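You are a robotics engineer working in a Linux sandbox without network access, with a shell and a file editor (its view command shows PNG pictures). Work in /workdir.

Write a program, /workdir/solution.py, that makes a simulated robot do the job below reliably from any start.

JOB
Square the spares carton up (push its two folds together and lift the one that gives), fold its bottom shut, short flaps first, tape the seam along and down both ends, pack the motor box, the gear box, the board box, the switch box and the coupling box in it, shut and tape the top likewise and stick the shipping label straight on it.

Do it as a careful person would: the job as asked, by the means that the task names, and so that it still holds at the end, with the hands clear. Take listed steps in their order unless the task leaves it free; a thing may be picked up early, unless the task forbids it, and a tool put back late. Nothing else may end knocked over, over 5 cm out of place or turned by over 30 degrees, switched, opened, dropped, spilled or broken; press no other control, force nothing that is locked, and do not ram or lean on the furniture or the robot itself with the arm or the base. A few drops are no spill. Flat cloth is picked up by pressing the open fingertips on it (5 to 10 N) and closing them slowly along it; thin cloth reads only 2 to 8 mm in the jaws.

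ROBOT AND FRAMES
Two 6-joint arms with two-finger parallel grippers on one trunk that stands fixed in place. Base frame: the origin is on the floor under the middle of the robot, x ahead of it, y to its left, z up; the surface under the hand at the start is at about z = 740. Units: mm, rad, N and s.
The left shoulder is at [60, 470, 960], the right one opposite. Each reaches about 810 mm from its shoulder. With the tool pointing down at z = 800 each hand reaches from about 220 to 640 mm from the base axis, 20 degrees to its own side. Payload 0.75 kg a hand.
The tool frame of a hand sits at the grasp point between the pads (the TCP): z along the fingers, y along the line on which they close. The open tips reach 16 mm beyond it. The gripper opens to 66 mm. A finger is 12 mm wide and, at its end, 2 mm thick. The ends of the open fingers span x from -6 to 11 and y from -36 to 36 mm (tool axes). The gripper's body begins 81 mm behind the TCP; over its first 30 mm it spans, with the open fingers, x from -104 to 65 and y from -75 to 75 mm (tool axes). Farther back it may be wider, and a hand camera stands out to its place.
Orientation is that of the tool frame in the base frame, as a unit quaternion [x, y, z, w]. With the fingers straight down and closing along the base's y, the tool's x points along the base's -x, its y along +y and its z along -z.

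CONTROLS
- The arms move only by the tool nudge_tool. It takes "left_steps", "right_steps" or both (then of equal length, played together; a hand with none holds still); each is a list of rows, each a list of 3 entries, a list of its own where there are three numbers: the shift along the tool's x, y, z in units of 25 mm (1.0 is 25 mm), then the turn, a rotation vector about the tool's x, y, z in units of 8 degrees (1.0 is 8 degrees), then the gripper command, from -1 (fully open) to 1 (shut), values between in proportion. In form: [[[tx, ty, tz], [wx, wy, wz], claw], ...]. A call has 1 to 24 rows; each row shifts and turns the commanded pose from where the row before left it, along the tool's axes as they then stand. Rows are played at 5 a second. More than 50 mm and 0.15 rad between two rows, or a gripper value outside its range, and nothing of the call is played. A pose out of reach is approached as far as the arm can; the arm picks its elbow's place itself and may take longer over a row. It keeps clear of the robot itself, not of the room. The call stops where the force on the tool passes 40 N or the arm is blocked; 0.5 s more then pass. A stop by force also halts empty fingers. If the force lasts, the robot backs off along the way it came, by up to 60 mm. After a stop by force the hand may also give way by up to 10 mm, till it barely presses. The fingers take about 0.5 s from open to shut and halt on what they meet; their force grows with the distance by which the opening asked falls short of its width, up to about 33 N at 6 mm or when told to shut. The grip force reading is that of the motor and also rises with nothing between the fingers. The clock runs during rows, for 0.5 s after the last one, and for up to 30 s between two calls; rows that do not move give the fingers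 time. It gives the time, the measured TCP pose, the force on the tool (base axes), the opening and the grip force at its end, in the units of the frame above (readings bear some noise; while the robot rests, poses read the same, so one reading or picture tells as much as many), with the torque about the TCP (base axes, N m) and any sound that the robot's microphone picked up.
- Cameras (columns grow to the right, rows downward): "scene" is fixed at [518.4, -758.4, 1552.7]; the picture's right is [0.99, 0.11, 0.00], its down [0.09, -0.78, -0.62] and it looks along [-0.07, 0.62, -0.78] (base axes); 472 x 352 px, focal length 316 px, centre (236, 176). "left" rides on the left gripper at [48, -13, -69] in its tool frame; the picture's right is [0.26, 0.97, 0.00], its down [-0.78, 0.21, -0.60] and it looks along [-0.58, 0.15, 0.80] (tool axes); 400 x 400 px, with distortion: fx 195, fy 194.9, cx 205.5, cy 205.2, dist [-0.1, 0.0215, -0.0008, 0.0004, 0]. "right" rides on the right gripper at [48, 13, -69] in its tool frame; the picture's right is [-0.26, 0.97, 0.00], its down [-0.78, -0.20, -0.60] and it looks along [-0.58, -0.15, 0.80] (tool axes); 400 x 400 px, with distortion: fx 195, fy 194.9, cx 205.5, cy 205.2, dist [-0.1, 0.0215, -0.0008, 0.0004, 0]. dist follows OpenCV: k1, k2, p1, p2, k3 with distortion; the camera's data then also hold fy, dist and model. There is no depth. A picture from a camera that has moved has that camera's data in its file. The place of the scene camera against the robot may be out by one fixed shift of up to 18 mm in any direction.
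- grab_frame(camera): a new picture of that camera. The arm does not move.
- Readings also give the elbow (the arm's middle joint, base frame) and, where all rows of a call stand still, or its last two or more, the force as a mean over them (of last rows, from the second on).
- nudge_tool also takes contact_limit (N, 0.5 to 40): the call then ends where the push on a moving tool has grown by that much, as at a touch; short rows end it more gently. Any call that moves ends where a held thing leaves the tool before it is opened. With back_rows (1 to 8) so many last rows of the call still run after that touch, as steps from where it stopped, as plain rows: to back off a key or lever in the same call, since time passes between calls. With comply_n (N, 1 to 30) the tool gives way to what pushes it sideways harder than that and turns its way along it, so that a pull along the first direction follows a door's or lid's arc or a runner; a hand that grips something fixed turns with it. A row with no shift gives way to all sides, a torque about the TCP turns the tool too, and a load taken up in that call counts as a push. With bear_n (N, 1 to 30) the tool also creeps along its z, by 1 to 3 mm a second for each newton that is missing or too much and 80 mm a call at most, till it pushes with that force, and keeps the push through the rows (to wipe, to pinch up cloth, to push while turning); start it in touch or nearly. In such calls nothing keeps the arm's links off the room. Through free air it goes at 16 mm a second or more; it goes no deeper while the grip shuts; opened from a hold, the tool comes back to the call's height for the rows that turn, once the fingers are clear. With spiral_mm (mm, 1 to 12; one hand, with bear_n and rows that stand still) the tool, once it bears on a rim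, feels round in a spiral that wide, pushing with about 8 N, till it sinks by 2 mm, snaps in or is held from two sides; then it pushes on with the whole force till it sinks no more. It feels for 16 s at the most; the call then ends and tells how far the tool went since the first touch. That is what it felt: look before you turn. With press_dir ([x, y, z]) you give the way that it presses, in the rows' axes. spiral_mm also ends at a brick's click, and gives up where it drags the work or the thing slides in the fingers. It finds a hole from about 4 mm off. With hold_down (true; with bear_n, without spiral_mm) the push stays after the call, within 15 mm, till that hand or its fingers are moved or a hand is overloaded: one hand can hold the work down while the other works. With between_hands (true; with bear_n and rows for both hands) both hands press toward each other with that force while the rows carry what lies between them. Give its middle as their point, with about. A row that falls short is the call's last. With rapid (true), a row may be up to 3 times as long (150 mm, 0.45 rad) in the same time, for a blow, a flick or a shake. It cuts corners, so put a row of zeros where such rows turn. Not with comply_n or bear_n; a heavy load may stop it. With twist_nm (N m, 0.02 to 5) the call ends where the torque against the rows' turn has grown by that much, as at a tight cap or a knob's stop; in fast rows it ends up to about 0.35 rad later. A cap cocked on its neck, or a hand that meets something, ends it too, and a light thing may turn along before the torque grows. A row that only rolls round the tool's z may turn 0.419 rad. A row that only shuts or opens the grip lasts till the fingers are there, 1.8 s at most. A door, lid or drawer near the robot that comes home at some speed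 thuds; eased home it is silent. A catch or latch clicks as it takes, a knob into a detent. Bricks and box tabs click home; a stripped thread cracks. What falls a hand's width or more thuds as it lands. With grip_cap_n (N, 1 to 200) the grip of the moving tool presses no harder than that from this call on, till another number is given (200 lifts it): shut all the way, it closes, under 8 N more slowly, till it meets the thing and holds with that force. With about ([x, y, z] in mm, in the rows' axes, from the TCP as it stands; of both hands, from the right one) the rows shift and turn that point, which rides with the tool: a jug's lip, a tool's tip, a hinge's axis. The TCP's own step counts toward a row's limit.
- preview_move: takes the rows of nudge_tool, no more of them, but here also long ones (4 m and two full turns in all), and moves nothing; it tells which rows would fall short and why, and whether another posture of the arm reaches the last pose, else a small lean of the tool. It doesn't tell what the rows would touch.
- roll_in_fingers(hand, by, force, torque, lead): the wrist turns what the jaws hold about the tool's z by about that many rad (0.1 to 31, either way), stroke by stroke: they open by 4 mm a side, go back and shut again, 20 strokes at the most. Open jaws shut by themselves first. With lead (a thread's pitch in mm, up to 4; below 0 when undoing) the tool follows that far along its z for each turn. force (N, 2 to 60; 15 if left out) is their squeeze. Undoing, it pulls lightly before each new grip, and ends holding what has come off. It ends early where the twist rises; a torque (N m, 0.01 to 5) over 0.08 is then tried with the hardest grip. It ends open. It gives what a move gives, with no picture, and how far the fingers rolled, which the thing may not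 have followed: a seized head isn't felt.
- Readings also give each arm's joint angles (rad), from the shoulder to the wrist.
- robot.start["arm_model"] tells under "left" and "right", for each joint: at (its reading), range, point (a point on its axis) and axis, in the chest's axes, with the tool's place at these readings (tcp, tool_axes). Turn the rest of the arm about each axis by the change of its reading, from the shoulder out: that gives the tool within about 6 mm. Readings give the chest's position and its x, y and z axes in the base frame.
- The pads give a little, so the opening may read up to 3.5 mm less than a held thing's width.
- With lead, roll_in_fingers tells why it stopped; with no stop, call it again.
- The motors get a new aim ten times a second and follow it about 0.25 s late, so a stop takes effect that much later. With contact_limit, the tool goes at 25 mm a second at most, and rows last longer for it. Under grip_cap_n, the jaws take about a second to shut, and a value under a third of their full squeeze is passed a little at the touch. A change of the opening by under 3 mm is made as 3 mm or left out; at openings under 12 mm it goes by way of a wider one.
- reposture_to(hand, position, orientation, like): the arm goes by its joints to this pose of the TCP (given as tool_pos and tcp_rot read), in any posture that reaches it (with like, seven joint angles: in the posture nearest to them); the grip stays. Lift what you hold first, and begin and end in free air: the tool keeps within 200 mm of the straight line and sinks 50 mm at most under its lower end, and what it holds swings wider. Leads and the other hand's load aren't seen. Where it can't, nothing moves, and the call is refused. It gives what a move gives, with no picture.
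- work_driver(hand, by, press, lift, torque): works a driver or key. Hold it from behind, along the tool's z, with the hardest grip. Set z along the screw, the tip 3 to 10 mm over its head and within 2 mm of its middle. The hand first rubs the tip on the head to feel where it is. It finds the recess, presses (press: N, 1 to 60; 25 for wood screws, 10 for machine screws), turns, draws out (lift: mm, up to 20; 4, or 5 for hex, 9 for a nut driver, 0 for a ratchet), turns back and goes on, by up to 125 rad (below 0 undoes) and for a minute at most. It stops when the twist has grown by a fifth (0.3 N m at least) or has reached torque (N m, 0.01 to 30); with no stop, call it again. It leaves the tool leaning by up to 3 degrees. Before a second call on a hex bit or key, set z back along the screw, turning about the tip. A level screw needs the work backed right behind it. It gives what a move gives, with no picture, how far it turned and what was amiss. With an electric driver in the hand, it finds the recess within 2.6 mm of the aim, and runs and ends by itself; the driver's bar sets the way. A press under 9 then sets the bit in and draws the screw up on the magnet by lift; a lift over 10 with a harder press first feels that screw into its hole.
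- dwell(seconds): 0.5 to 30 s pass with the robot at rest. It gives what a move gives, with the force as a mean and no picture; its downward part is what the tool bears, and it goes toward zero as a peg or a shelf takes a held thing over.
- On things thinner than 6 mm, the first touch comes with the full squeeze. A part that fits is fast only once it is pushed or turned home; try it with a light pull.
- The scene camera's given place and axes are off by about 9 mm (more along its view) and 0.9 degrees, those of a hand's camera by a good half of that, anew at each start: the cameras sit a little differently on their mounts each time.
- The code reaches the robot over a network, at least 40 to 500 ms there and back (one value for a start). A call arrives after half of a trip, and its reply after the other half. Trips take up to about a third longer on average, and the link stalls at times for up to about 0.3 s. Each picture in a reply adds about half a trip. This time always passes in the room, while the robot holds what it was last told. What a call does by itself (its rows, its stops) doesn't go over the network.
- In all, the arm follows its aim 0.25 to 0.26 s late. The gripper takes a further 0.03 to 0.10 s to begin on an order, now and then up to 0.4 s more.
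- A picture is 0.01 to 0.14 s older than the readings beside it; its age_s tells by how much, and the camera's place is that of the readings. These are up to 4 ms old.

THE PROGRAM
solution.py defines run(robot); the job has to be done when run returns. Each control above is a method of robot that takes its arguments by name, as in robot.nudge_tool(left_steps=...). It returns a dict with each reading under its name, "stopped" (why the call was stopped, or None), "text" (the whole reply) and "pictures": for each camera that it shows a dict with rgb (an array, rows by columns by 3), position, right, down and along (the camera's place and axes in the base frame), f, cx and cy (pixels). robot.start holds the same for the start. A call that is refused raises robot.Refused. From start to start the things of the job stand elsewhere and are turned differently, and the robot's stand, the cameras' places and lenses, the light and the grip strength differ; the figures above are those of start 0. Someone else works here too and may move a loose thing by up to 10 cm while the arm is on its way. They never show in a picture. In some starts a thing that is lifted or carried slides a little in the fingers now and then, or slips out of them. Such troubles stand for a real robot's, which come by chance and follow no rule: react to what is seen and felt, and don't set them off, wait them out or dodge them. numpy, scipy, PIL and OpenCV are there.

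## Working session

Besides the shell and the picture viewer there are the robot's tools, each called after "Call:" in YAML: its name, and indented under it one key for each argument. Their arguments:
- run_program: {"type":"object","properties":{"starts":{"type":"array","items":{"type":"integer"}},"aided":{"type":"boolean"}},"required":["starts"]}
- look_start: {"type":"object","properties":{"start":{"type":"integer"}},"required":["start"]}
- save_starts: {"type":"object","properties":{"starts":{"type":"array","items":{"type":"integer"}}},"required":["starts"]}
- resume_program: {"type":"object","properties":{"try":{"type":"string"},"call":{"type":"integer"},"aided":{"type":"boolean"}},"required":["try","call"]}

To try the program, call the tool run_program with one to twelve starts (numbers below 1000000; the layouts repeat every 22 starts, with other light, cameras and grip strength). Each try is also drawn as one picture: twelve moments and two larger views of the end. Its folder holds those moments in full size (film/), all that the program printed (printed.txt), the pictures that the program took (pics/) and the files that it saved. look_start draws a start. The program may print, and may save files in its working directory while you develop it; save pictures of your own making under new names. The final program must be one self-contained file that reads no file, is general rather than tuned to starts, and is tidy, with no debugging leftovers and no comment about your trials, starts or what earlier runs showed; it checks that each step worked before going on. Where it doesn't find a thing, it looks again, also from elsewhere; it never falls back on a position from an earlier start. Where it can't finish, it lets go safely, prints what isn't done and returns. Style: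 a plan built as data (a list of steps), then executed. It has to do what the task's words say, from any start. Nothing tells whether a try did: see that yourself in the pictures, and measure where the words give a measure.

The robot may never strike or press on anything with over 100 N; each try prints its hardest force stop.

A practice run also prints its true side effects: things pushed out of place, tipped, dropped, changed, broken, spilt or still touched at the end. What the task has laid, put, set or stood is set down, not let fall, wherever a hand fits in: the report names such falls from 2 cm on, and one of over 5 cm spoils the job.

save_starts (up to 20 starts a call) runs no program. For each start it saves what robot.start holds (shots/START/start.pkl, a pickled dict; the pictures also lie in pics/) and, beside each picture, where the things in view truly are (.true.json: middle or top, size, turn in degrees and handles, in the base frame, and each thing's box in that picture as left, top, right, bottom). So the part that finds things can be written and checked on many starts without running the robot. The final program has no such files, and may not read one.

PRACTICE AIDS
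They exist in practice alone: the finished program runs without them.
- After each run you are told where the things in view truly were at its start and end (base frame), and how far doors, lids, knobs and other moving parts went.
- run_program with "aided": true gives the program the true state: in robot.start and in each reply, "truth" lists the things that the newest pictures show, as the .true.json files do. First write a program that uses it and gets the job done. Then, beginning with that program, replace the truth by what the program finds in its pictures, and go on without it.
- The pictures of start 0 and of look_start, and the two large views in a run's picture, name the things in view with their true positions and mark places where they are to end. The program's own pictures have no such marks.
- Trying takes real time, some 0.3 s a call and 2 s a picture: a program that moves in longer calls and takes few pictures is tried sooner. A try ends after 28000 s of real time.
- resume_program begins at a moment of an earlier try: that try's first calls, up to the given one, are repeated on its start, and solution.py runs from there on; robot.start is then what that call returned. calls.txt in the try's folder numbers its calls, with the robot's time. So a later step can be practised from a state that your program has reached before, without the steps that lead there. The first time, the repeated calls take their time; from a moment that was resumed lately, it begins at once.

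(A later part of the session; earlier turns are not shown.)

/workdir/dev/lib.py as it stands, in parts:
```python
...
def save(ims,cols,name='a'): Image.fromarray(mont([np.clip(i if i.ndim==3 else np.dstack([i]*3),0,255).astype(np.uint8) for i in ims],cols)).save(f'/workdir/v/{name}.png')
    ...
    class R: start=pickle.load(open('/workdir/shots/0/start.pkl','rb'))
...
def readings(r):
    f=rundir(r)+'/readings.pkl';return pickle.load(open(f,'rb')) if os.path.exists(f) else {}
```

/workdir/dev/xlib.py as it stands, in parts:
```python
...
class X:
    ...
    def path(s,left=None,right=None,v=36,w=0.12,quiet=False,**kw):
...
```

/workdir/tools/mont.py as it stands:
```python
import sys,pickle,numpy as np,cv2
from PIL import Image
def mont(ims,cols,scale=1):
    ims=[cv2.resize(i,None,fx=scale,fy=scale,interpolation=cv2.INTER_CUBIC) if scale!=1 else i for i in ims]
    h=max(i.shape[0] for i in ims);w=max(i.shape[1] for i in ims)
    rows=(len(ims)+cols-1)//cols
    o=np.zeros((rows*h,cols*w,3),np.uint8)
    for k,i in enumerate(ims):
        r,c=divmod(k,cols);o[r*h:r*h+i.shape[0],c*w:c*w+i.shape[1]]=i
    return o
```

Call:
resume_program:
  try: "087_start0"
  call: 258
  aided: true

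```text
start 0: the program ran to its end; ended at 622 s after 139 calls; force stops 0; side effects: sc carton back bottom is still touched; sc carton front bottom is still touched; sc gun is still touched; picture: runs/091_start0/film.png
truly, at the start (base frame, mm): spares carton middle [420.0, -255.0, 742.0], turned -71.0 degrees; motor box middle [376.0, -40.0, 763.0], turned -94.0 degrees; spares carton inside top [378.0, -269.0, 828.0], turned -71.0 degrees; gear box middle [441.0, 102.0, 756.0], turned 21.0 degrees; board box middle [501.0, -26.0, 751.0], turned -78.0 degrees; switch box middle [379.0, 196.0, 753.0], turned 48.0 degrees; coupling box middle [593.0, -156.0, 755.0], turned 106.0 degrees; shipping label middle [557.0, 163.0, 815.0], turned -75.0 degrees; spares carton left bottom flap middle [323.0, -251.0, 749.0], turned to 0.0 degrees (shut 90.0, open 0.0); spares carton left wall middle [408.0, -221.0, 749.0], turned to 2.0 degrees (shut 90.0, open 0.0); spares carton front bottom flap middle [331.0, -286.0, 742.0], turned to 0.0 degrees (shut 90.0, open 0.0); spares carton left top flap middle [493.0, -192.0, 749.0], turned to 0.0 degrees (shut 90.0, open 0.0); spares carton front top flap middle [508.0, -223.0, 742.0], turned to 0.0 degrees (shut 90.0, open 0.0); spares carton back bottom flap middle [388.0, -446.0, 752.0], turned to 0.0 degrees (shut 90.0, open 0.0); spares carton back wall middle [476.0, -415.0, 752.0], turned to 178.0 degrees (shut 90.0, open 0.0); label feeder middle [582.0, 169.0, 777.0], turned -75.0 degrees
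truly, at the end (base frame, mm): spares carton middle [384.0, -249.0, 876.0], turned -55.0 degrees; motor box middle [370.0, -794.0, 763.0], turned 134.0 degrees; spares carton inside top [455.0, -199.0, 921.0], turned -55.0 degrees; board box middle [369.0, -915.0, 751.0], turned -145.0 degrees; shipping label middle [557.0, 163.0, 815.0], turned -75.0 degrees; spares carton left bottom flap middle [410.0, -138.0, 923.0], turned to 90.0 degrees (shut 90.0, open 0.0); spares carton front bottom flap middle [419.0, -224.0, 927.0], turned to 90.3 degrees (shut 90.0, open 0.0); red tape gun middle [569.0, -300.0, 1064.0], turned -24.0 degrees; spares carton left wall middle [386.0, -102.0, 876.0], turned to 87.8 degrees (shut 90.0, open 0.0); spares carton back bottom flap middle [494.0, -179.0, 927.0], turned to 90.3 degrees (shut 90.0, open 0.0); spares carton right bottom flap middle [503.0, -265.0, 923.0], turned to 90.0 degrees (shut 90.0, open 0.0); spares carton front top flap middle [385.0, -248.0, 783.0], turned to 1.5 degrees (shut 90.0, open 0.0); spares carton right wall middle [527.0, -301.0, 876.0], turned to 87.9 degrees (shut 90.0, open 0.0); spares carton right top flap middle [527.0, -301.0, 786.0], turned to 0.0 degrees (shut 90.0, open 0.0); label feeder middle [582.0, 169.0, 777.0], turned -75.0 degrees; leaflet middle [848.0, -249.0, 873.0], turned -72.0 degrees
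truly, parts that move: spares carton left bottom flap turns from 90 (shut) to 0 (open) degrees: 0 at the start, 0 to 90 on the way, 90 at the end; spares carton left wall turns from 90 (shut) to 0 (open) degrees: 2 at the start, 2 to 87.9 on the way, 87.8 at the end; spares carton front bottom flap turns from 90 (shut) to 0 (open) degrees: 0 at the start, 0 to 90.3 on the way, 90.3 at the end; spares carton left top flap turns from 90 (shut) to 0 (open) degrees: 0 at the start, 0 to 0 on the way, 0 at the end; spares carton front top flap turns from 90 (shut) to 0 (open) degrees: 0 at the start, 0 to 1.7 on the way, 1.5 at the end; spares carton back bottom flap turns from 90 (shut) to 0 (open) degrees: 0 at the start, 0 to 90.3 on the way, 90.3 at the end; spares carton back wall turns from 90 (shut) to 0 (open) degrees: 178 at the start, 178 to 178 on the way, 178 at the end; spares carton right bottom flap turns from 90 (shut) to 0 (open) degrees: 90 at the start, 90 to 90 on the way, 90 at the end
trouble in "tape the bottom": the tape does not stick
not done: tape the bottom; put the tape gun back
```

```bash
cd /workdir && dev/p 091 190 | head -75
```

```text
/workdir/runs/091_start0
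START -1
resumed; lags [array([-0.2,  0.2, -2.6]), array([2.4, 0.4, 4.6])]
== t () call 258 t486
   cpu 0 site [ 452.6 -194.1  119.6]
MARK 258
== tape the bottom () call 258 t486
#261 t495 roll_tape:2137 | r lag(2,-1,0) r1 g21.8 F(0,0,0) est(0,0,0) rd9
    snap 262 true roller (-176,12,63) psi 64 | model (-177,-4,62) psi 63 est [ 0.3 -0.3 -0.3] |  [384, -250, 876] y-55.0 t90
#263 t497 roll_tape:2137 | r lag(2,-3,2) r1 g21.8 F(0,0,0) est(0,0,-1) rd1
    snap 264 true roller (-168,15,-19) psi 73 | model (-168,-4,-18) psi 74 est [ 0.5  0.1 -0.8] |  [384, -250, 876] y-55.0 t90
#265 t499 roll_tape:2137 | r lag(2,-1,3) r0 g21.8 F(0,0,0) est(0,0,-1) rd1
    snap 266 true roller (-156,17,-59) psi 77 | model (-157,-5,-57) psi 77 est [ 0.  -0.5 -1.2] |  [384, -250, 876] y-55.0 t90
#267 t501 roll_tape:2139 | r lag(1,-2,1) r0 g21.8 F(0,0,0) est(0,0,-1) rd2
    snap 268 true roller (-156,17,-60) psi 77 | model (-157,-3,-59) psi 77 est [ 0.3  0.1 -0.6] |  [384, -250, 876] y-55.0 t90
#269 t503 settle:1166 roll_tape:2140 | r lag(-2,0,-3) r1 g21.8 F(0,0,0) est(-1,0,1) rd9
#270 t504 roll_tape:2142 | r lag(-1,6,-3) r2 g21.8 F(-3,4,0) est(-5,2,3) rd15
    snap 271 true roller (-140,13,-64) psi 77 | model (-136,-6,-63) psi 79 est [4.9 2.6 2.5] |  [384, -250, 876] y-55.0 t90
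#272 t506 roll_tape:2142 | r lag(0,5,-3) r2 g22.1 F(-3,4,0) est(-5,2,3) rd15
    snap 273 true roller (-140,8,-65) psi 76 | model (-132,-7,-63) psi 79 est [5.  2.8 3. ] |  [384, -250, 876] y-55.0 t90
#274 t508 roll_tape:2142 | r lag(0,5,-3) r2 g22.4 F(-3,4,0) est(-5,3,2) rd13
    snap 275 true roller (-140,2,-65) psi 74 | model (-127,-6,-63) psi 79 est [4.9 2.5 2.3] |  [384, -250, 876] y-55.0 t90
#276 t509 roll_tape:2142 | r lag(2,4,-2) r2 g22.4 F(-3,4,0) est(-6,3,3) rd14
    snap 277 true roller (-140,-3,-65) psi 73 | model (-125,-7,-62) psi 78 est [5.4 3.2 3. ] |  [384, -250, 876] y-55.0 t90
#278 t511 roll_tape:2149 | r lag(-2,5,-5) r2 g22.7 F(-3,4,0) est(-5,2,4) rd13
    snap 279 true roller (-140,-8,-58) psi 72 | model (-119,-5,-55) psi 79 est [4.6 2.4 4.1] |  [384, -250, 876] y-55.0 t90
#280 t513 roll_tape:2149 | r lag(-2,6,-6) r2 g22.7 F(-3,4,0) est(-5,2,4) rd13
    snap 281 true roller (-140,-8,-48) psi 71 | model (-119,-6,-46) psi 78 est [5.  3.1 3.9] |  [384, -250, 876] y-55.0 t90
#282 t514 roll_tape:2149 | r lag(-1,7,-5) r2 g22.7 F(-3,4,0) est(-5,2,4) rd13
    snap 283 true roller (-142,-8,-37) psi 71 | model (-119,-6,-35) psi 78 est [4.8 2.8 4. ] |  [384, -250, 876] y-55.0 t90
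#284 t516 roll_tape:2149 | r lag(-2,6,-5) r2 g22.7 F(-3,4,0) est(-4,2,4) rd12
    snap 285 true roller (-141,-6,-27) psi 71 | model (-118,-5,-25) psi 78 est [4.6 2.2 3.7] |  [384, -250, 876] y-55.0 t90
#286 t518 roll_tape:2149 | r lag(-1,6,-6) r2 g22.7 F(-3,4,0) est(-6,2,4) rd13
    snap 287 true roller (-140,-9,-18) psi 70 | model (-119,-7,-16) psi 77 est [5.3 3.8 4.2] |  [384, -250, 876] y-55.0 t90
#288 t520 roll_tape:2150 | r lag(-1,1,-2) r0 g22.4 F(0,0,0) est(-1,0,0) rd10
    snap 289 true roller (-157,-11,-14) psi 69 | model (-137,-4,-12) psi 75 est [0.5 0.8 0.5] |  [384, -250, 876] y-55.0 t90
#290 t522 roll_tape:2139 | r lag(1,1,1) r0 g22.4 F(0,0,0) est(0,0,-1) rd2
    snap 291 true roller (-155,-2,-63) psi 72 | model (-138,4,-59) psi 77 est [ 0.2  0.  -0.5] |  [384, -250, 876] y-55.0 t90
#292 t524 settle:1166 roll_tape:2140 | r lag(0,0,-1) r0 g22.4 F(0,0,0) est(-1,0,0) rd4
#293 t525 roll_tape:2142 | r lag(-2,4,-4) r2 g22.7 F(-3,4,0) est(-4,3,2) rd15
    snap 294 true roller (-140,0,-68) psi 72 | model (-120,4,-64) psi 79 est [4.6 2.2 2.4] |  [384, -250, 876] y-55.0 t90
#295 t527 roll_tape:2142 | r lag(-1,2,-4) r2 g22.7 F(-3,4,0) est(-5,3,2) rd14
    snap 296 true roller (-141,0,-67) psi 71 | model (-117,5,-64) psi 79 est [5.  2.3 2. ] |  [384, -250, 876] y-55.0 t90
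#297 t529 roll_tape:2142 | r lag(-1,1,-5) r2 g22.7 F(-3,4,0) est(-5,3,3) rd14
    snap 298 true roller (-140,1,-67) psi 71 | model (-116,6,-65) psi 79 est [5.3 2.7 2.6] |  [384, -250, 876] y-55.0 t90
#299 t530 roll_tape:2149 | r lag(-1,0,-6) r2 g22.7 F(-3,4,0) est(-5,3,4) rd12
    snap 300 true roller (-141,1,-58) psi 70 | model (-116,6,-56) psi 78 est [5.2 2.3 3.5] |  [384, -250, 876] y-55.0 t90
#301 t532 roll_tape:2149 | r lag(-1,1,-6) r2 g22.7 F(-3,4,0) est(-5,3,4) rd14
    snap 302 true roller (-139,1,-49) psi 71 | model (-116,6,-46) psi 78 est [5.2 2.4 3.8] |  [384, -250, 876] y-55.0 t90
#303 t534 roll_tape:2149 | r lag(-1,0,-7) r2 g22.7 F(-3,4,0) est(-5,3,4) rd13
    snap 304 true roller (-140,-1,-38) psi 70 | model (-116,6,-37) psi 77 est [5.4 2.8 3.8] |  [384, -250, 876] y-55.0 t90
#305 t536 roll_tape:2149 | r lag(-1,0,-6) r2 g22.7 F(-3,4,0) est(-6,3,3) rd14
    snap 306 true roller (-142,1,-28) psi 69 | model (-117,6,-26) psi 77 est [5.6 3.1 3.5] |  [384, -250, 876] y-55.0 t90
#307 t537 roll_tape:2149 | r lag(-1,0,-6) r2 g22.7 F(-3,4,0) est(-5,3,3) rd14
    snap 308 true roller (-141,0,-18) psi 69 | model (-116,6,-16) psi 77 est [5.3 2.5 3.1] |  [384, -250, 876] y-55.0 t90
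#309 t539 roll_tape:2150 | r lag(-2,-1,-2) r0 g22.4 F(0,0,0) est(0,0,-1) rd13
    snap 310 true roller (-151,-2,-14) psi 69 | model (-131,7,-12) psi 75 est [ 0.1 -0.3 -0.6] |  [384, -250, 876] y-55.0 t90
#311 t541 roll_tape:2139 | r lag(-2,0,-1) r0 g22.4 F(0,0,0) est(1,0,-1) rd2
    snap 312 true roller (-148,-22,-64) psi 72 | model (-130,-11,-61) psi 77 est [-0.2 -0.8 -1.3] |  [384, -250, 876] y-55.0 t90
#313 t543 settle:1166 roll_tape:2140 | r lag(0,1,-1) r0 g22.4 F(0,0,0) est(0,0,-1) rd2
#314 t545 roll_tape:2142 | r lag(1,3,-2) r2 g22.7 F(-3,4,0) est(-4,3,2) rd11
    snap 315 true roller (-140,-26,-66) psi 71 | model (-116,-15,-62) psi 79 est [4.6 1.4 2.2] |  [384, -250, 876] y-55.0 t90
#316 t546 roll_tape:2149 | r lag(-1,2,-6) r2 g22.7 F(-3,4,0) est(-5,3,3) rd14
    snap 317 true roller (-142,-25,-59) psi 70 | model (-116,-13,-56) psi 78 est [5.  2.6 3.1] |  [384, -250, 876] y-55.0 t90
#318 t548 roll_tape:2149 | r lag(-1,1,-5) r2 g22.7 F(-3,4,0) est(-5,3,3) rd14
    snap 319 true roller (-141,-22,-49) psi 70 | model (-116,-13,-45) psi 78 est [5.  2.5 3. ] |  [384, -250, 876] y-55.0 t90
#320 t550 roll_tape:2149 | r lag(-2,2,-5) r2 g22.7 F(-3,4,0) est(-4,3,2) rd13
    snap 321 true roller (-141,-24,-39) psi 70 | model (-115,-12,-35) psi 78 est [4.5 1.4 2.3] |  [384, -250, 876] y-55.0 t90
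#322 t552 roll_tape:2149 | r lag(0,2,-5) r2 g22.7 F(-3,4,0) est(-5,3,3) rd13
    snap 323 true roller (-142,-25,-27) psi 69 | model (-116,-13,-25) psi 77 est [4.9 2.2 2.6] |  [384, -250, 876] y-55.0 t90
#324 t553 roll_tape:2149 | r lag(0,2,-5) r2 g22.7 F(-3,4,0) est(-5,3,3) rd13
    snap 325 true roller (-142,-26,-18) psi 69 | model (-116,-13,-15) psi 77 est [5.  2.3 2.9] |  [384, -250, 876] y-55.0 t90
#326 t555 roll_tape:2150 | r lag(1,0,-1) r0 g22.4 F(0,0,0) est(0,0,0) rd13
    snap 327 true roller (-153,-26,-14) psi 69 | model (-133,-13,-11) psi 75 est [ 0.2 -0.  -0.3] |  [384, -250, 876] y-55.0 t90
#328 t558 roll_tape:2139 | r lag(0,-1,-1) r0 g22.4 F(0,0,0) est(1,0,0) rd12
```

```bash
cd /workdir && for r in runs/08[6-9]* ; do echo $r; grep -A2 heard $r/log.txt | grep -v '^#' | grep -v '^--' | cut -c1-150; done; dev/p 091 170 | grep -n "snap" | sed -n '32,80p' | cut -c1-120
```

```text
runs/086_start0
runs/087_start0
   >> heard: rip t 505.1
    snap 271:  [385, -249, 876] y-55.0 t90; backB 90; frontB 90; leftB 90; leftW 88; rightB 90; rightW 88
   >> heard: rip, rip t 511.5
    snap 275:  [383, -251, 876] y-55.0 t90; backB 90; frontB 90; frontT 3; leftB 90; leftW 88; rightB 90; rightW 88
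   >> heard: snap t 526.1
    snap 283:  [383, -251, 876] y-55.0 t90; backB 90; frontB 90; frontT 3; leftB 90; leftW 88; rightB 90; rightW 88
   >> heard: rip, rip t 537.7
    snap 291:  [383, -251, 876] y-55.0 t90; backB 90; frontB 90; frontT 2; leftB 90; leftW 88; rightB 90; rightW 88
   >> heard: snap t 557.6
    snap 302:  [384, -251, 876] y-55.0 t90; frontT 2; rightB 90; rightW 88
      gun true-model (carton axes) [-1.3 -2.6  6.9] handle [-0.6  1.4  1.6] roller [-504.5   91.3  -85. ]
runs/088_start0
   >> heard: rip t 516.5
    snap 281 true roller (-140,4,-3) psi 57 | model (-101,16,-10) psi 68 aim psi 70 est [7.9 4.2 4.8] gap 24.4 |  [381, -247, 879] y-55.0 t90
   >> heard: snap t 538.1
    snap 301 true roller (-60,33,23) psi 56 | model (-34,71,21) psi 63 aim psi 63 est [ 0.2 -0.6 -2.1] gap 22.4 |  [408, -155, 876] y-41.0 t90
   >> heard: thud t 581.0
    snap 334 true roller (-74,126,77) psi 55 | model (-582,430,161) psi 12 aim psi 14 est [-1.2 -0.6 -2.5] gap 65.8 |  [432, -135, 876] y-30.0 t90
   cpu 0 site [ 452.6 -194.1  119.6]
runs/089_start0
74:    snap 327 true roller (-153,-26,-14) psi 69 | model (-133,-13,-11) psi 75 est [ 0.2 -0.  -0.3] |  [384, -250, 876]
76:    snap 329 true roller (-154,1,-66) psi 71 | model (-133,15,-61) psi 77 est [-0.1 -0.7 -0.3] |  [384, -250, 876] y-
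79:    snap 332 true roller (-142,0,-66) psi 70 | model (-117,13,-61) psi 79 est [4.9 1.8 2.4] |  [384, -250, 876] y-55.
81:    snap 334 true roller (-141,-1,-59) psi 70 | model (-115,14,-55) psi 78 est [5.2 3.2 3.2] |  [384, -249, 876] y-55
83:    snap 336 true roller (-141,-2,-49) psi 70 | model (-115,14,-44) psi 78 est [4.9 2.6 3.4] |  [384, -249, 876] y-55
85:    snap 338 true roller (-141,-2,-40) psi 70 | model (-114,14,-35) psi 78 est [5.  3.  4.2] |  [384, -249, 876] y-55
87:    snap 340 true roller (-142,-2,-30) psi 69 | model (-114,14,-26) psi 77 est [5.3 3.5 3.5] |  [384, -249, 876] y-55
89:    snap 342 true roller (-140,-2,-18) psi 69 | model (-114,14,-14) psi 77 est [4.7 2.2 2.3] |  [384, -249, 876] y-55
91:    snap 344 true roller (-156,-2,-14) psi 68 | model (-133,16,-10) psi 75 est [ 0.  -0.7 -1.3] |  [384, -249, 876] y
93:    snap 346 true roller (-157,-40,-64) psi 70 | model (-134,-22,-59) psi 77 est [ 0.8  1.1 -0.6] |  [384, -249, 876]
96:    snap 349 true roller (-141,-42,-69) psi 71 | model (-115,-22,-64) psi 79 est [5.  2.5 2.7] |  [384, -249, 876] y-
98:    snap 351 true roller (-142,-41,-69) psi 70 | model (-115,-22,-63) psi 79 est [5.7 3.  3.3] |  [384, -249, 876] y-
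100:    snap 353 true roller (-143,-39,-60) psi 70 | model (-114,-20,-56) psi 79 est [5.8 3.4 3.9] |  [384, -249, 876] y
102:    snap 355 true roller (-142,-39,-51) psi 70 | model (-114,-19,-45) psi 78 est [5.5 2.2 3.1] |  [384, -249, 876] y
104:    snap 357 true roller (-143,-38,-41) psi 69 | model (-114,-19,-36) psi 78 est [5.8 3.6 2.9] |  [384, -249, 876] y
106:    snap 359 true roller (-142,-37,-31) psi 69 | model (-114,-19,-26) psi 77 est [5.7 2.9 3.3] |  [384, -249, 876] y
108:    snap 361 true roller (-142,-40,-20) psi 68 | model (-114,-20,-16) psi 77 est [5.8 3.4 3.5] |  [384, -249, 876] y
110:    snap 363 true roller (-150,-44,-16) psi 69 | model (-127,-20,-10) psi 76 est [ 0.  -0.3 -0.7] |  [384, -249, 876
112:    snap 365 true roller (-150,1,-67) psi 70 | model (-127,24,-62) psi 77 est [0.3 0.5 1. ] |  [384, -249, 876] y-55
115:    snap 368 true roller (-142,1,-66) psi 70 | model (-112,23,-60) psi 79 est [4.6 1.8 2. ] |  [384, -249, 876] y-55
117:    snap 370 true roller (-141,2,-59) psi 70 | model (-112,24,-53) psi 79 est [5.1 3.  3.4] |  [384, -249, 876] y-55
119:    snap 372 true roller (-141,1,-49) psi 69 | model (-112,24,-44) psi 78 est [5.  2.9 3.6] |  [384, -249, 876] y-55
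121:    snap 374 true roller (-142,4,-39) psi 69 | model (-111,25,-34) psi 78 est [4.8 2.4 3.7] |  [384, -249, 876] y-55
123:    snap 376 true roller (-141,2,-29) psi 68 | model (-112,24,-24) psi 77 est [5.2 3.2 2.8] |  [384, -249, 876] y-55
125:    snap 378 true roller (-140,1,-19) psi 68 | model (-111,24,-14) psi 77 est [5.  3.  3.1] |  [384, -249, 876] y-55
127:    snap 380 true roller (-155,0,-15) psi 68 | model (-129,26,-9) psi 75 est [ 0.2  0.2 -0.8] |  [384, -249, 876] y-
129:    snap 382 true roller (-155,-54,-66) psi 69 | model (-130,-27,-60) psi 77 est [ 0.3 -0.2 -0.4] |  [384, -249, 876
132:    snap 385 true roller (-145,-59,-68) psi 69 | model (-113,-34,-61) psi 79 est [5.3 2.6 2.2] |  [384, -249, 876] y
134:    snap 387 true roller (-142,-55,-60) psi 70 | model (-113,-32,-54) psi 79 est [5.4 3.  3.2] |  [384, -249, 876] y
136:    snap 389 true roller (-144,-59,-50) psi 69 | model (-113,-33,-44) psi 78 est [5.7 4.1 3.6] |  [384, -249, 876] y
138:    snap 391 true roller (-143,-58,-40) psi 68 | model (-112,-33,-34) psi 78 est [5.7 3.9 3.4] |  [384, -249, 876] y
140:    snap 393 true roller (-143,-55,-29) psi 68 | model (-112,-32,-24) psi 78 est [5.1 2.2 3. ] |  [384, -249, 876] y
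142:    snap 395 true roller (-143,-56,-19) psi 68 | model (-112,-32,-13) psi 77 est [5.2 2.8 2.1] |  [384, -249, 876] y
144:    snap 397 true roller (-157,-60,-15) psi 67 | model (-129,-32,-10) psi 75 est [ 0.8  1.3 -0.8] |  [384, -249, 876
```

```bash
cd /workdir && dev/p 087 200 | sed -n '8,50p'; dev/p 088 170 | sed -n '8,44p' | grep -v '^#'
```

```text
#256 t481 grip:1156 take_gun:2109 | r lag(0,0,-1) r0 g21.8 F(0,0,0) est(1,0,0) rd5
#257 t484 take_gun:2113 | r lag(2,1,1) r0 g21.8 F(0,0,4) est(3,-1,3) rd14
#258 t486 take_gun:2115 | r lag(2,2,3) r1 g21.8 F(0,0,0) est(0,0,-1) rd11
   cpu 0 site [ 452.6 -194.1  119.6]
MARK 258
== tape the bottom () call 258 t486
    snap 262:  [384, -250, 876] y-55.0 t90; backB 90; frontB 90; frontT 2; leftB 90; leftW 88; rightB 90; rightW 88
      gun true-model (carton axes) [0.7 6.4 1. ] handle [3.2 3.2 5. ] roller [-164.2   -3.5   69.1]
#263 t497 lead_gun:2119 | r lag(1,2,8) r2 g21.8 F(0,0,0) est(0,0,-2) rd2
    snap 264:  [384, -250, 876] y-55.0 t90; backB 90; frontB 90; frontT 2; leftB 90; leftW 88; rightB 90; rightW 88
      gun true-model (carton axes) [-0.1  6.3 -0.9] handle [1.7 2.8 3.6] roller [-158.7   -5.2  -34.3]
#265 t499 lead_gun:2119 | r lag(1,2,7) r1 g21.8 F(0,0,0) est(0,0,-2) rd3
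    snap 266:  [384, -250, 876] y-55.0 t90; backB 90; frontB 90; frontT 2; leftB 90; leftW 88; rightB 90; rightW 88
      gun true-model (carton axes) [-0.9  5.9 -0.8] handle [1.7 3.5 3.7] roller [-145.7   -5.6  -45.4]
#267 t501 settle:1163 tape_far_end:2126 | r lag(1,-1,1) r0 g21.8 F(0,0,0) est(-1,0,-2) rd2
#268 t502 lead_gun:2119 | r lag(2,-2,0) r4 g22.7 F(-4,5,0) est(-5,4,2) rd11
    snap 269:  [385, -249, 876] y-55.0 t90; backB 90; frontB 90; leftB 90; leftW 88; rightB 90; rightW 88
      gun true-model (carton axes) [-2.7  6.8  1.6] handle [5.3 1.8 0.5] roller [-129.1   -1.8  -55.7]
   >> heard: rip t 505.1
#270 t505 lead_gun:2119 | r lag(-2,6,-5) r4 g22.7 F(-4,5,0) est(-5,3,2) rd13
    snap 271:  [385, -249, 876] y-55.0 t90; backB 90; frontB 90; leftB 90; leftW 88; rightB 90; rightW 88
      gun true-model (carton axes) [-2.1  5.3  1.7] handle [6.3 2.8 0.8] roller [-118.5   -3.   -15.8]
#272 t507 lead_gun:2119 | r lag(0,-3,-18) r4 g22.7 F(-2,3,-6) est(-4,2,0) rd12
    snap 273:  [385, -249, 876] y-55.0 t90; backB 90; frontB 90; leftB 90; leftW 88; rightB 90; rightW 88
      gun true-model (carton axes) [-2.8  4.3  0.3] handle [ 6.3  5.7 -1.5] roller [-117.3    9.8  -10.9]
   >> heard: rip, rip t 511.5
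#274 t512 lead_gun:2119 | r lag(-3,1,-12) r2 g24.4 F(-1,1,-8) est(0,0,-6) rd8
    snap 275:  [383, -251, 876] y-55.0 t90; backB 90; frontB 90; frontT 3; leftB 90; leftW 88; rightB 90; rightW 88
      gun true-model (carton axes) [-5.9  4.6  6.3] handle [ 8.4  2.8 -1.8] roller [-42.4   7.5  -1.9]
   cpu 0 site [ 452.6 -194.1  119.6]
MARK 275
== tape the bottom () call 275 t512
#276 t514 tape_seam:2133 | l lag(0,0,-2) r0 g45.9 F(0,0,0) est(0,0,0) rd6
    snap 277:  [383, -251, 876] y-55.0 t90; backB 90; frontB 90; frontT 3; leftB 90; leftW 88; rightB 90; rightW 88
      gun true-model (carton axes) [-6.1  4.3  5. ] handle [ 8.   2.5 -3. ] roller [-42.9   6.6  -0.5]
#278 t518 tape_seam:2135 | l lag(2,2,2) r0 g0.0 F(0,0,0) est(0,-1,-1) rd4
    snap 279:  [383, -251, 876] y-55.0 t90; backB 90; frontB 90; frontT 2; leftB 90; leftW 88; rightB 90; rightW 88
      gun true-model (carton axes) [-7.2  4.7  4.2] handle [ 7.   2.7 -3.9] roller [-41.7   5.8   0.3]
#280 t520 tape_seam:2136 | l lag(1,1,-1) r1 g0.0 F(0,0,-12) est(2,-4,-12) rd22
    snap 281:  [383, -251, 876] y-55.0 t90; backB 90; frontB 90; frontT 3; leftB 90; leftW 88; rightB 90; rightW 88
      gun true-model (carton axes) [-6.2  5.1  6.5] handle [ 7.7  2.4 -1.8] roller [-40.9   6.   -1.1]
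   >> heard: snap t 526.1
#282 t526 lead_gun:2119 | r lag(-4,1,-15) r3 g24.1 F(-1,1,-8) est(0,0,-4) rd13
    snap 266 true roller (-163,22,-41) psi 70 | model (-167,-7,-40) psi 69 aim psi 69 est [ 0.4  0.5 -0.4] gap 21.8 |  [384, -250, 876] y-55.0 t90
    snap 268 true roller (-150,22,-54) psi 73 | model (-155,-6,-54) psi 72 aim psi 72 est [0.7 0.9 0.3] gap 21.8 |  [384, -250, 876] y-55.0 t90
    snap 271 true roller (-140,0,-60) psi 69 | model (-120,-7,-58) psi 76 aim psi 72 est [4.8 1.3 2.2] gap 22.7 |  [384, -250, 876] y-55.0 t90
    snap 273 true roller (-140,-2,-17) psi 69 | model (-121,-5,-16) psi 75 aim psi 72 est [4.9 2.  3. ] gap 22.7 |  [384, -250, 876] y-55.0 t90
    snap 275 true roller (-135,-5,6) psi 69 | model (-115,-7,8) psi 76 aim psi 72 est [2.  0.5 0.4] gap 22.7 |  [384, -250, 876] y-55.0 t90
    snap 277 true roller (-135,-2,7) psi 69 | model (-120,-3,9) psi 74 aim psi 72 est [ 0.3  1.4 -0.7] gap 22.4 |  [384, -250, 876] y-55.0 t90
    snap 279 true roller (-142,8,-8) psi 68 | model (-124,12,-7) psi 73 aim psi 72 est [ 0.8 -1.1 -3.4] gap 22.4 |  [384, -250, 876] y-55.0 t90
   >> heard: rip t 516.5
    snap 281 true roller (-140,4,-3) psi 57 | model (-101,16,-10) psi 68 aim psi 70 est [7.9 4.2 4.8] gap 24.4 |  [381, -247, 879] y-55.0 t90
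   cpu 0 site [ 452.6 -194.1  119.6]
MARK 281
== tape the bottom () call 281 t516
    snap 283 true roller (-141,-4,-13) psi 64 | model (-116,25,-11) psi 71 aim psi 70 est [ 0.7 -0.7 -1.7] gap 22.4 |  [366, -201, 876] y-47.0 t90
    snap 285 true roller (-156,49,-16) psi 66 | model (-135,88,-11) psi 72 aim psi 70 est [-0.2 -0.7 -2. ] gap 22.4 |  [410, -153, 896] y-39.0 t95
    snap 287 true roller (-154,38,-16) psi 66 | model (-133,79,-10) psi 72 aim psi 70 est [-0.2 -0.8 -2.3] gap 22.4 |  [405, -157, 876] y-41.0 t90
    snap 289 true roller (-153,39,-13) psi 64 | model (-134,81,-9) psi 69 aim psi 69 est [3.3 1.6 0.9] gap 22.4 |  [405, -157, 876] y-41.0 t90
    snap 291 true roller (-152,37,-12) psi 63 | model (-133,79,-8) psi 69 aim psi 69 est [3.6 2.6 3.2] gap 22.4 |  [405, -157, 876] y-41.0 t90
    snap 293 true roller (-144,29,4) psi 59 | model (-119,73,4) psi 66 aim psi 68 est [5.2 3.5 1. ] gap 23.0 |  [405, -157, 876] y-41.0 t90
    snap 295 true roller (-142,30,4) psi 59 | model (-117,72,5) psi 67 aim psi 68 est [5.4 4.8 3.8] gap 23.0 |  [405, -157, 876] y-41.0 t90
    snap 297 true roller (-100,28,20) psi 56 | model (-69,69,17) psi 65 aim psi 66 est [ 1.  -0.1 -6.7] gap 23.2 |  [408, -155, 876] y-41.0 t90
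```

```bash
cd /workdir && cat tools/v.py; ls runs/091_start0/pics | head -5; ls runs/091_start0/film; python tools/v.py 091 2 2 271 300 306
```

```text
import sys;sys.path.insert(0,'/workdir/dev')
from lib import *
r=sys.argv[1];ns=list(map(int,sys.argv[4:]));R=readings(r);s=float(sys.argv[3]);ims=[]
for n in ns:
    for c,p in R[n]['pictures'].items():
        im=cv2.imdecode(p['rgb'],1);im=cv2.resize(im,None,fx=s,fy=s,interpolation=cv2.INTER_CUBIC)
        cv2.putText(im,f'{n} {c}',(4,16),0,.55,(255,255,0),1);ims.append(im)
save(ims,int(sys.argv[2]))
309_scene.json
309_scene.png
311_scene.json
311_scene.png
313_scene.json
00_484s.png
01_510s.png
02_526s.png
03_536s.png
04_552s.png
05_568s.png
06_584s.png
07_595s.png
08_602s.png
09_608s.png
10_617s.png
11_622s.png
```

View /workdir/v/a.png

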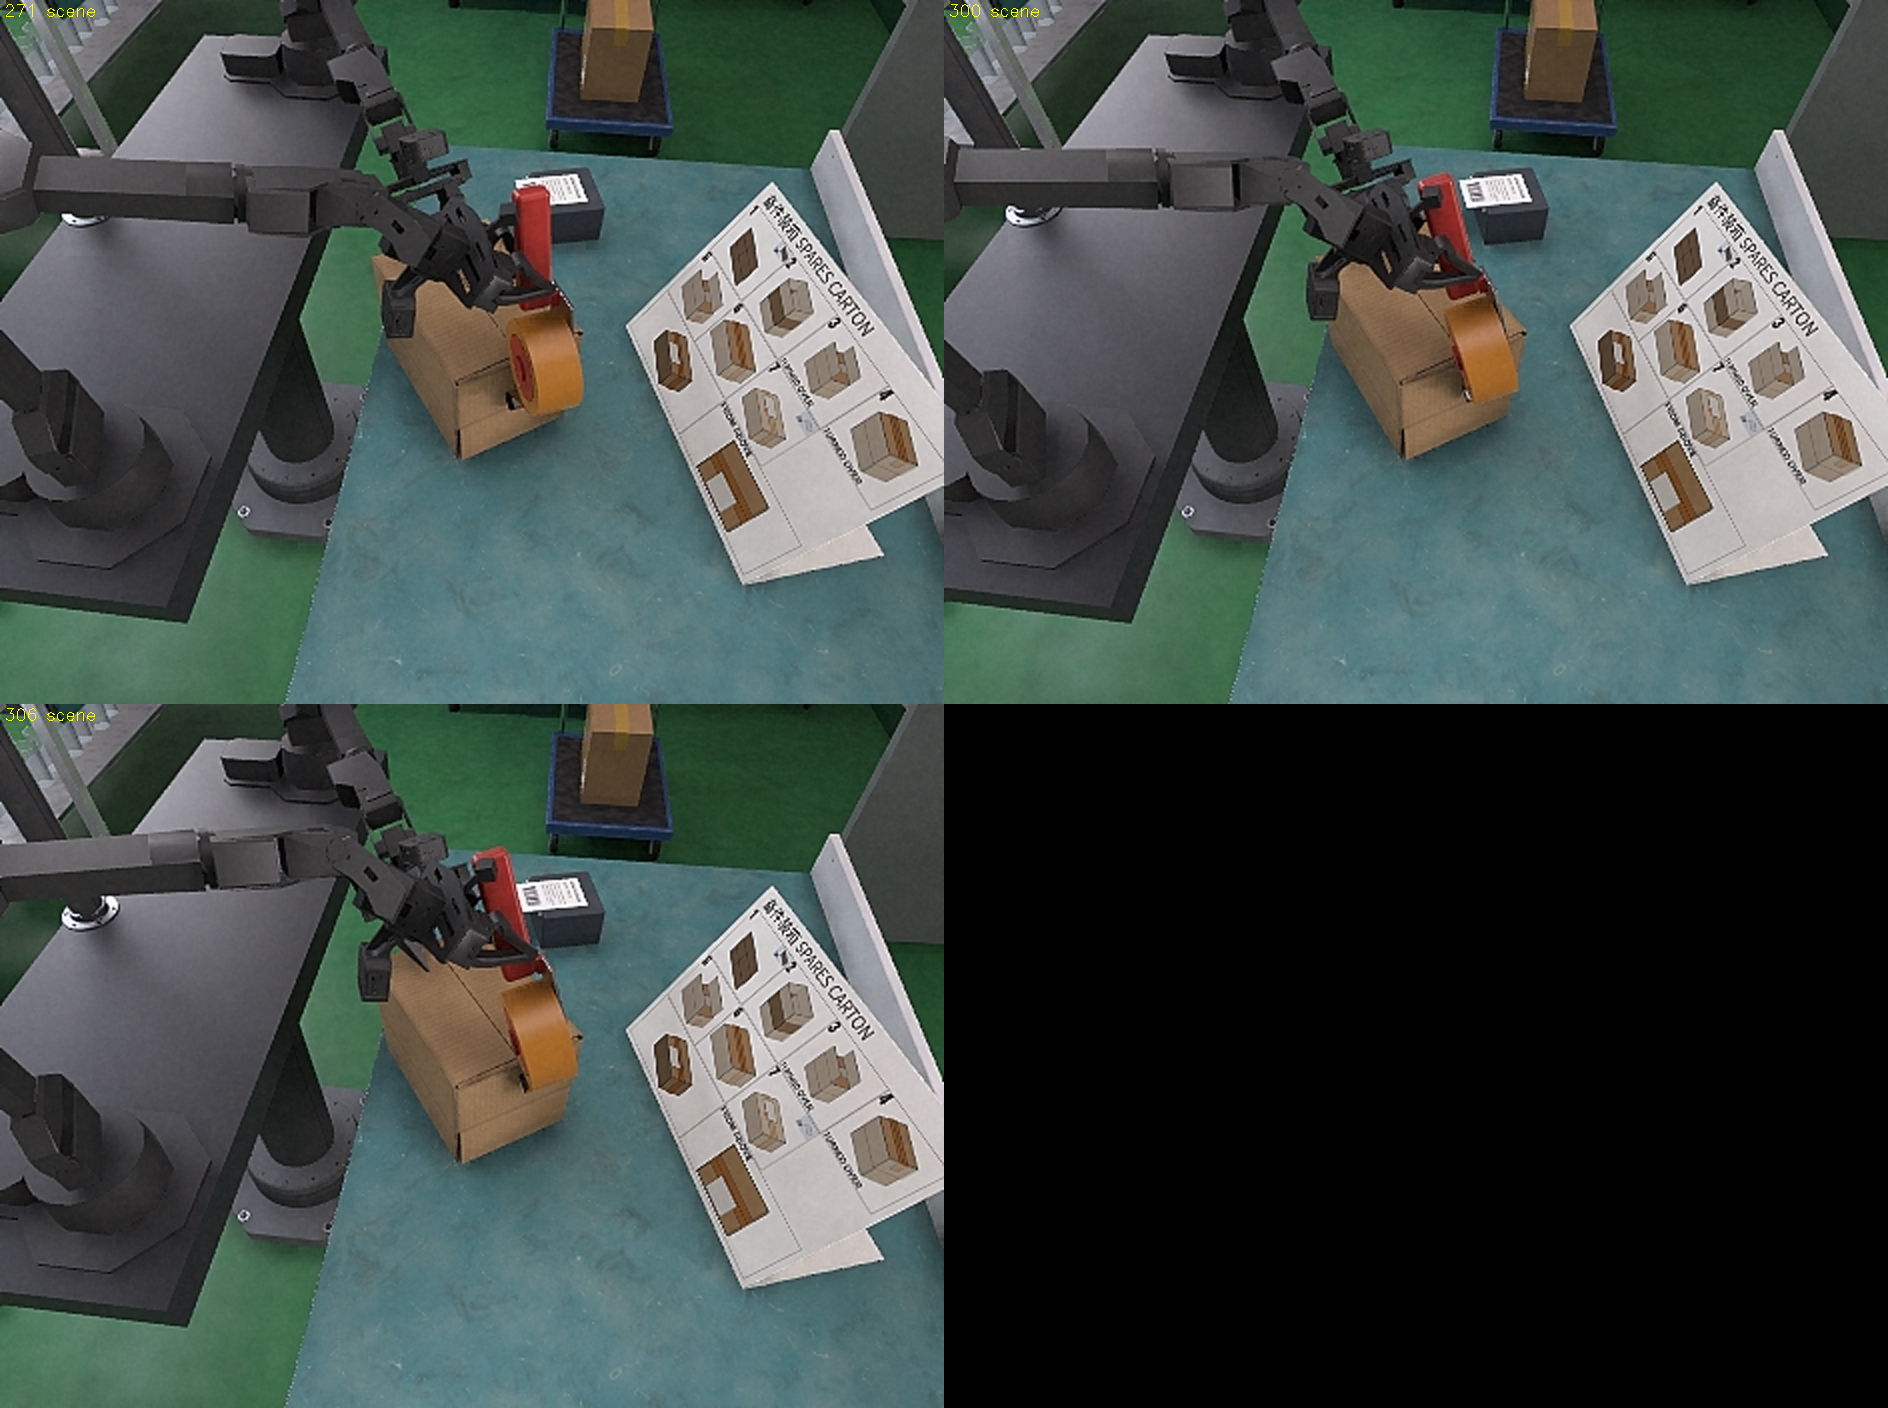

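```bash
cd /workdir && cat > tools/z.py <<'E'
import sys;sys.path.insert(0,'/workdir/dev')
from lib import *
# z.py cols scale x0 y0 x1 y1 run:call ...
cols,s,x0,y0,x1,y1=map(int,sys.argv[1:7]);ims=[];C={}
for a in sys.argv[7:]:
    r,n=a.split(':');R=C.setdefault(r,None) or readings(r);C[r]=R
    for c,p in R[int(n)]['pictures'].items():
        im=cv2.imdecode(p['rgb'],1)[y0:y1,x0:x1];im=cv2.resize(im,None,fx=s,fy=s,interpolation=cv2.INTER_CUBIC)
        cv2.putText(im,a,(4,16),0,.55,(255,255,0),1);ims.append(im)
save(ims,cols)
E
python tools/z.py 3 4 175 110 305 245 087:271 087:275 087:283 087:291 088:301 088:334
```

```text
(no output)
```

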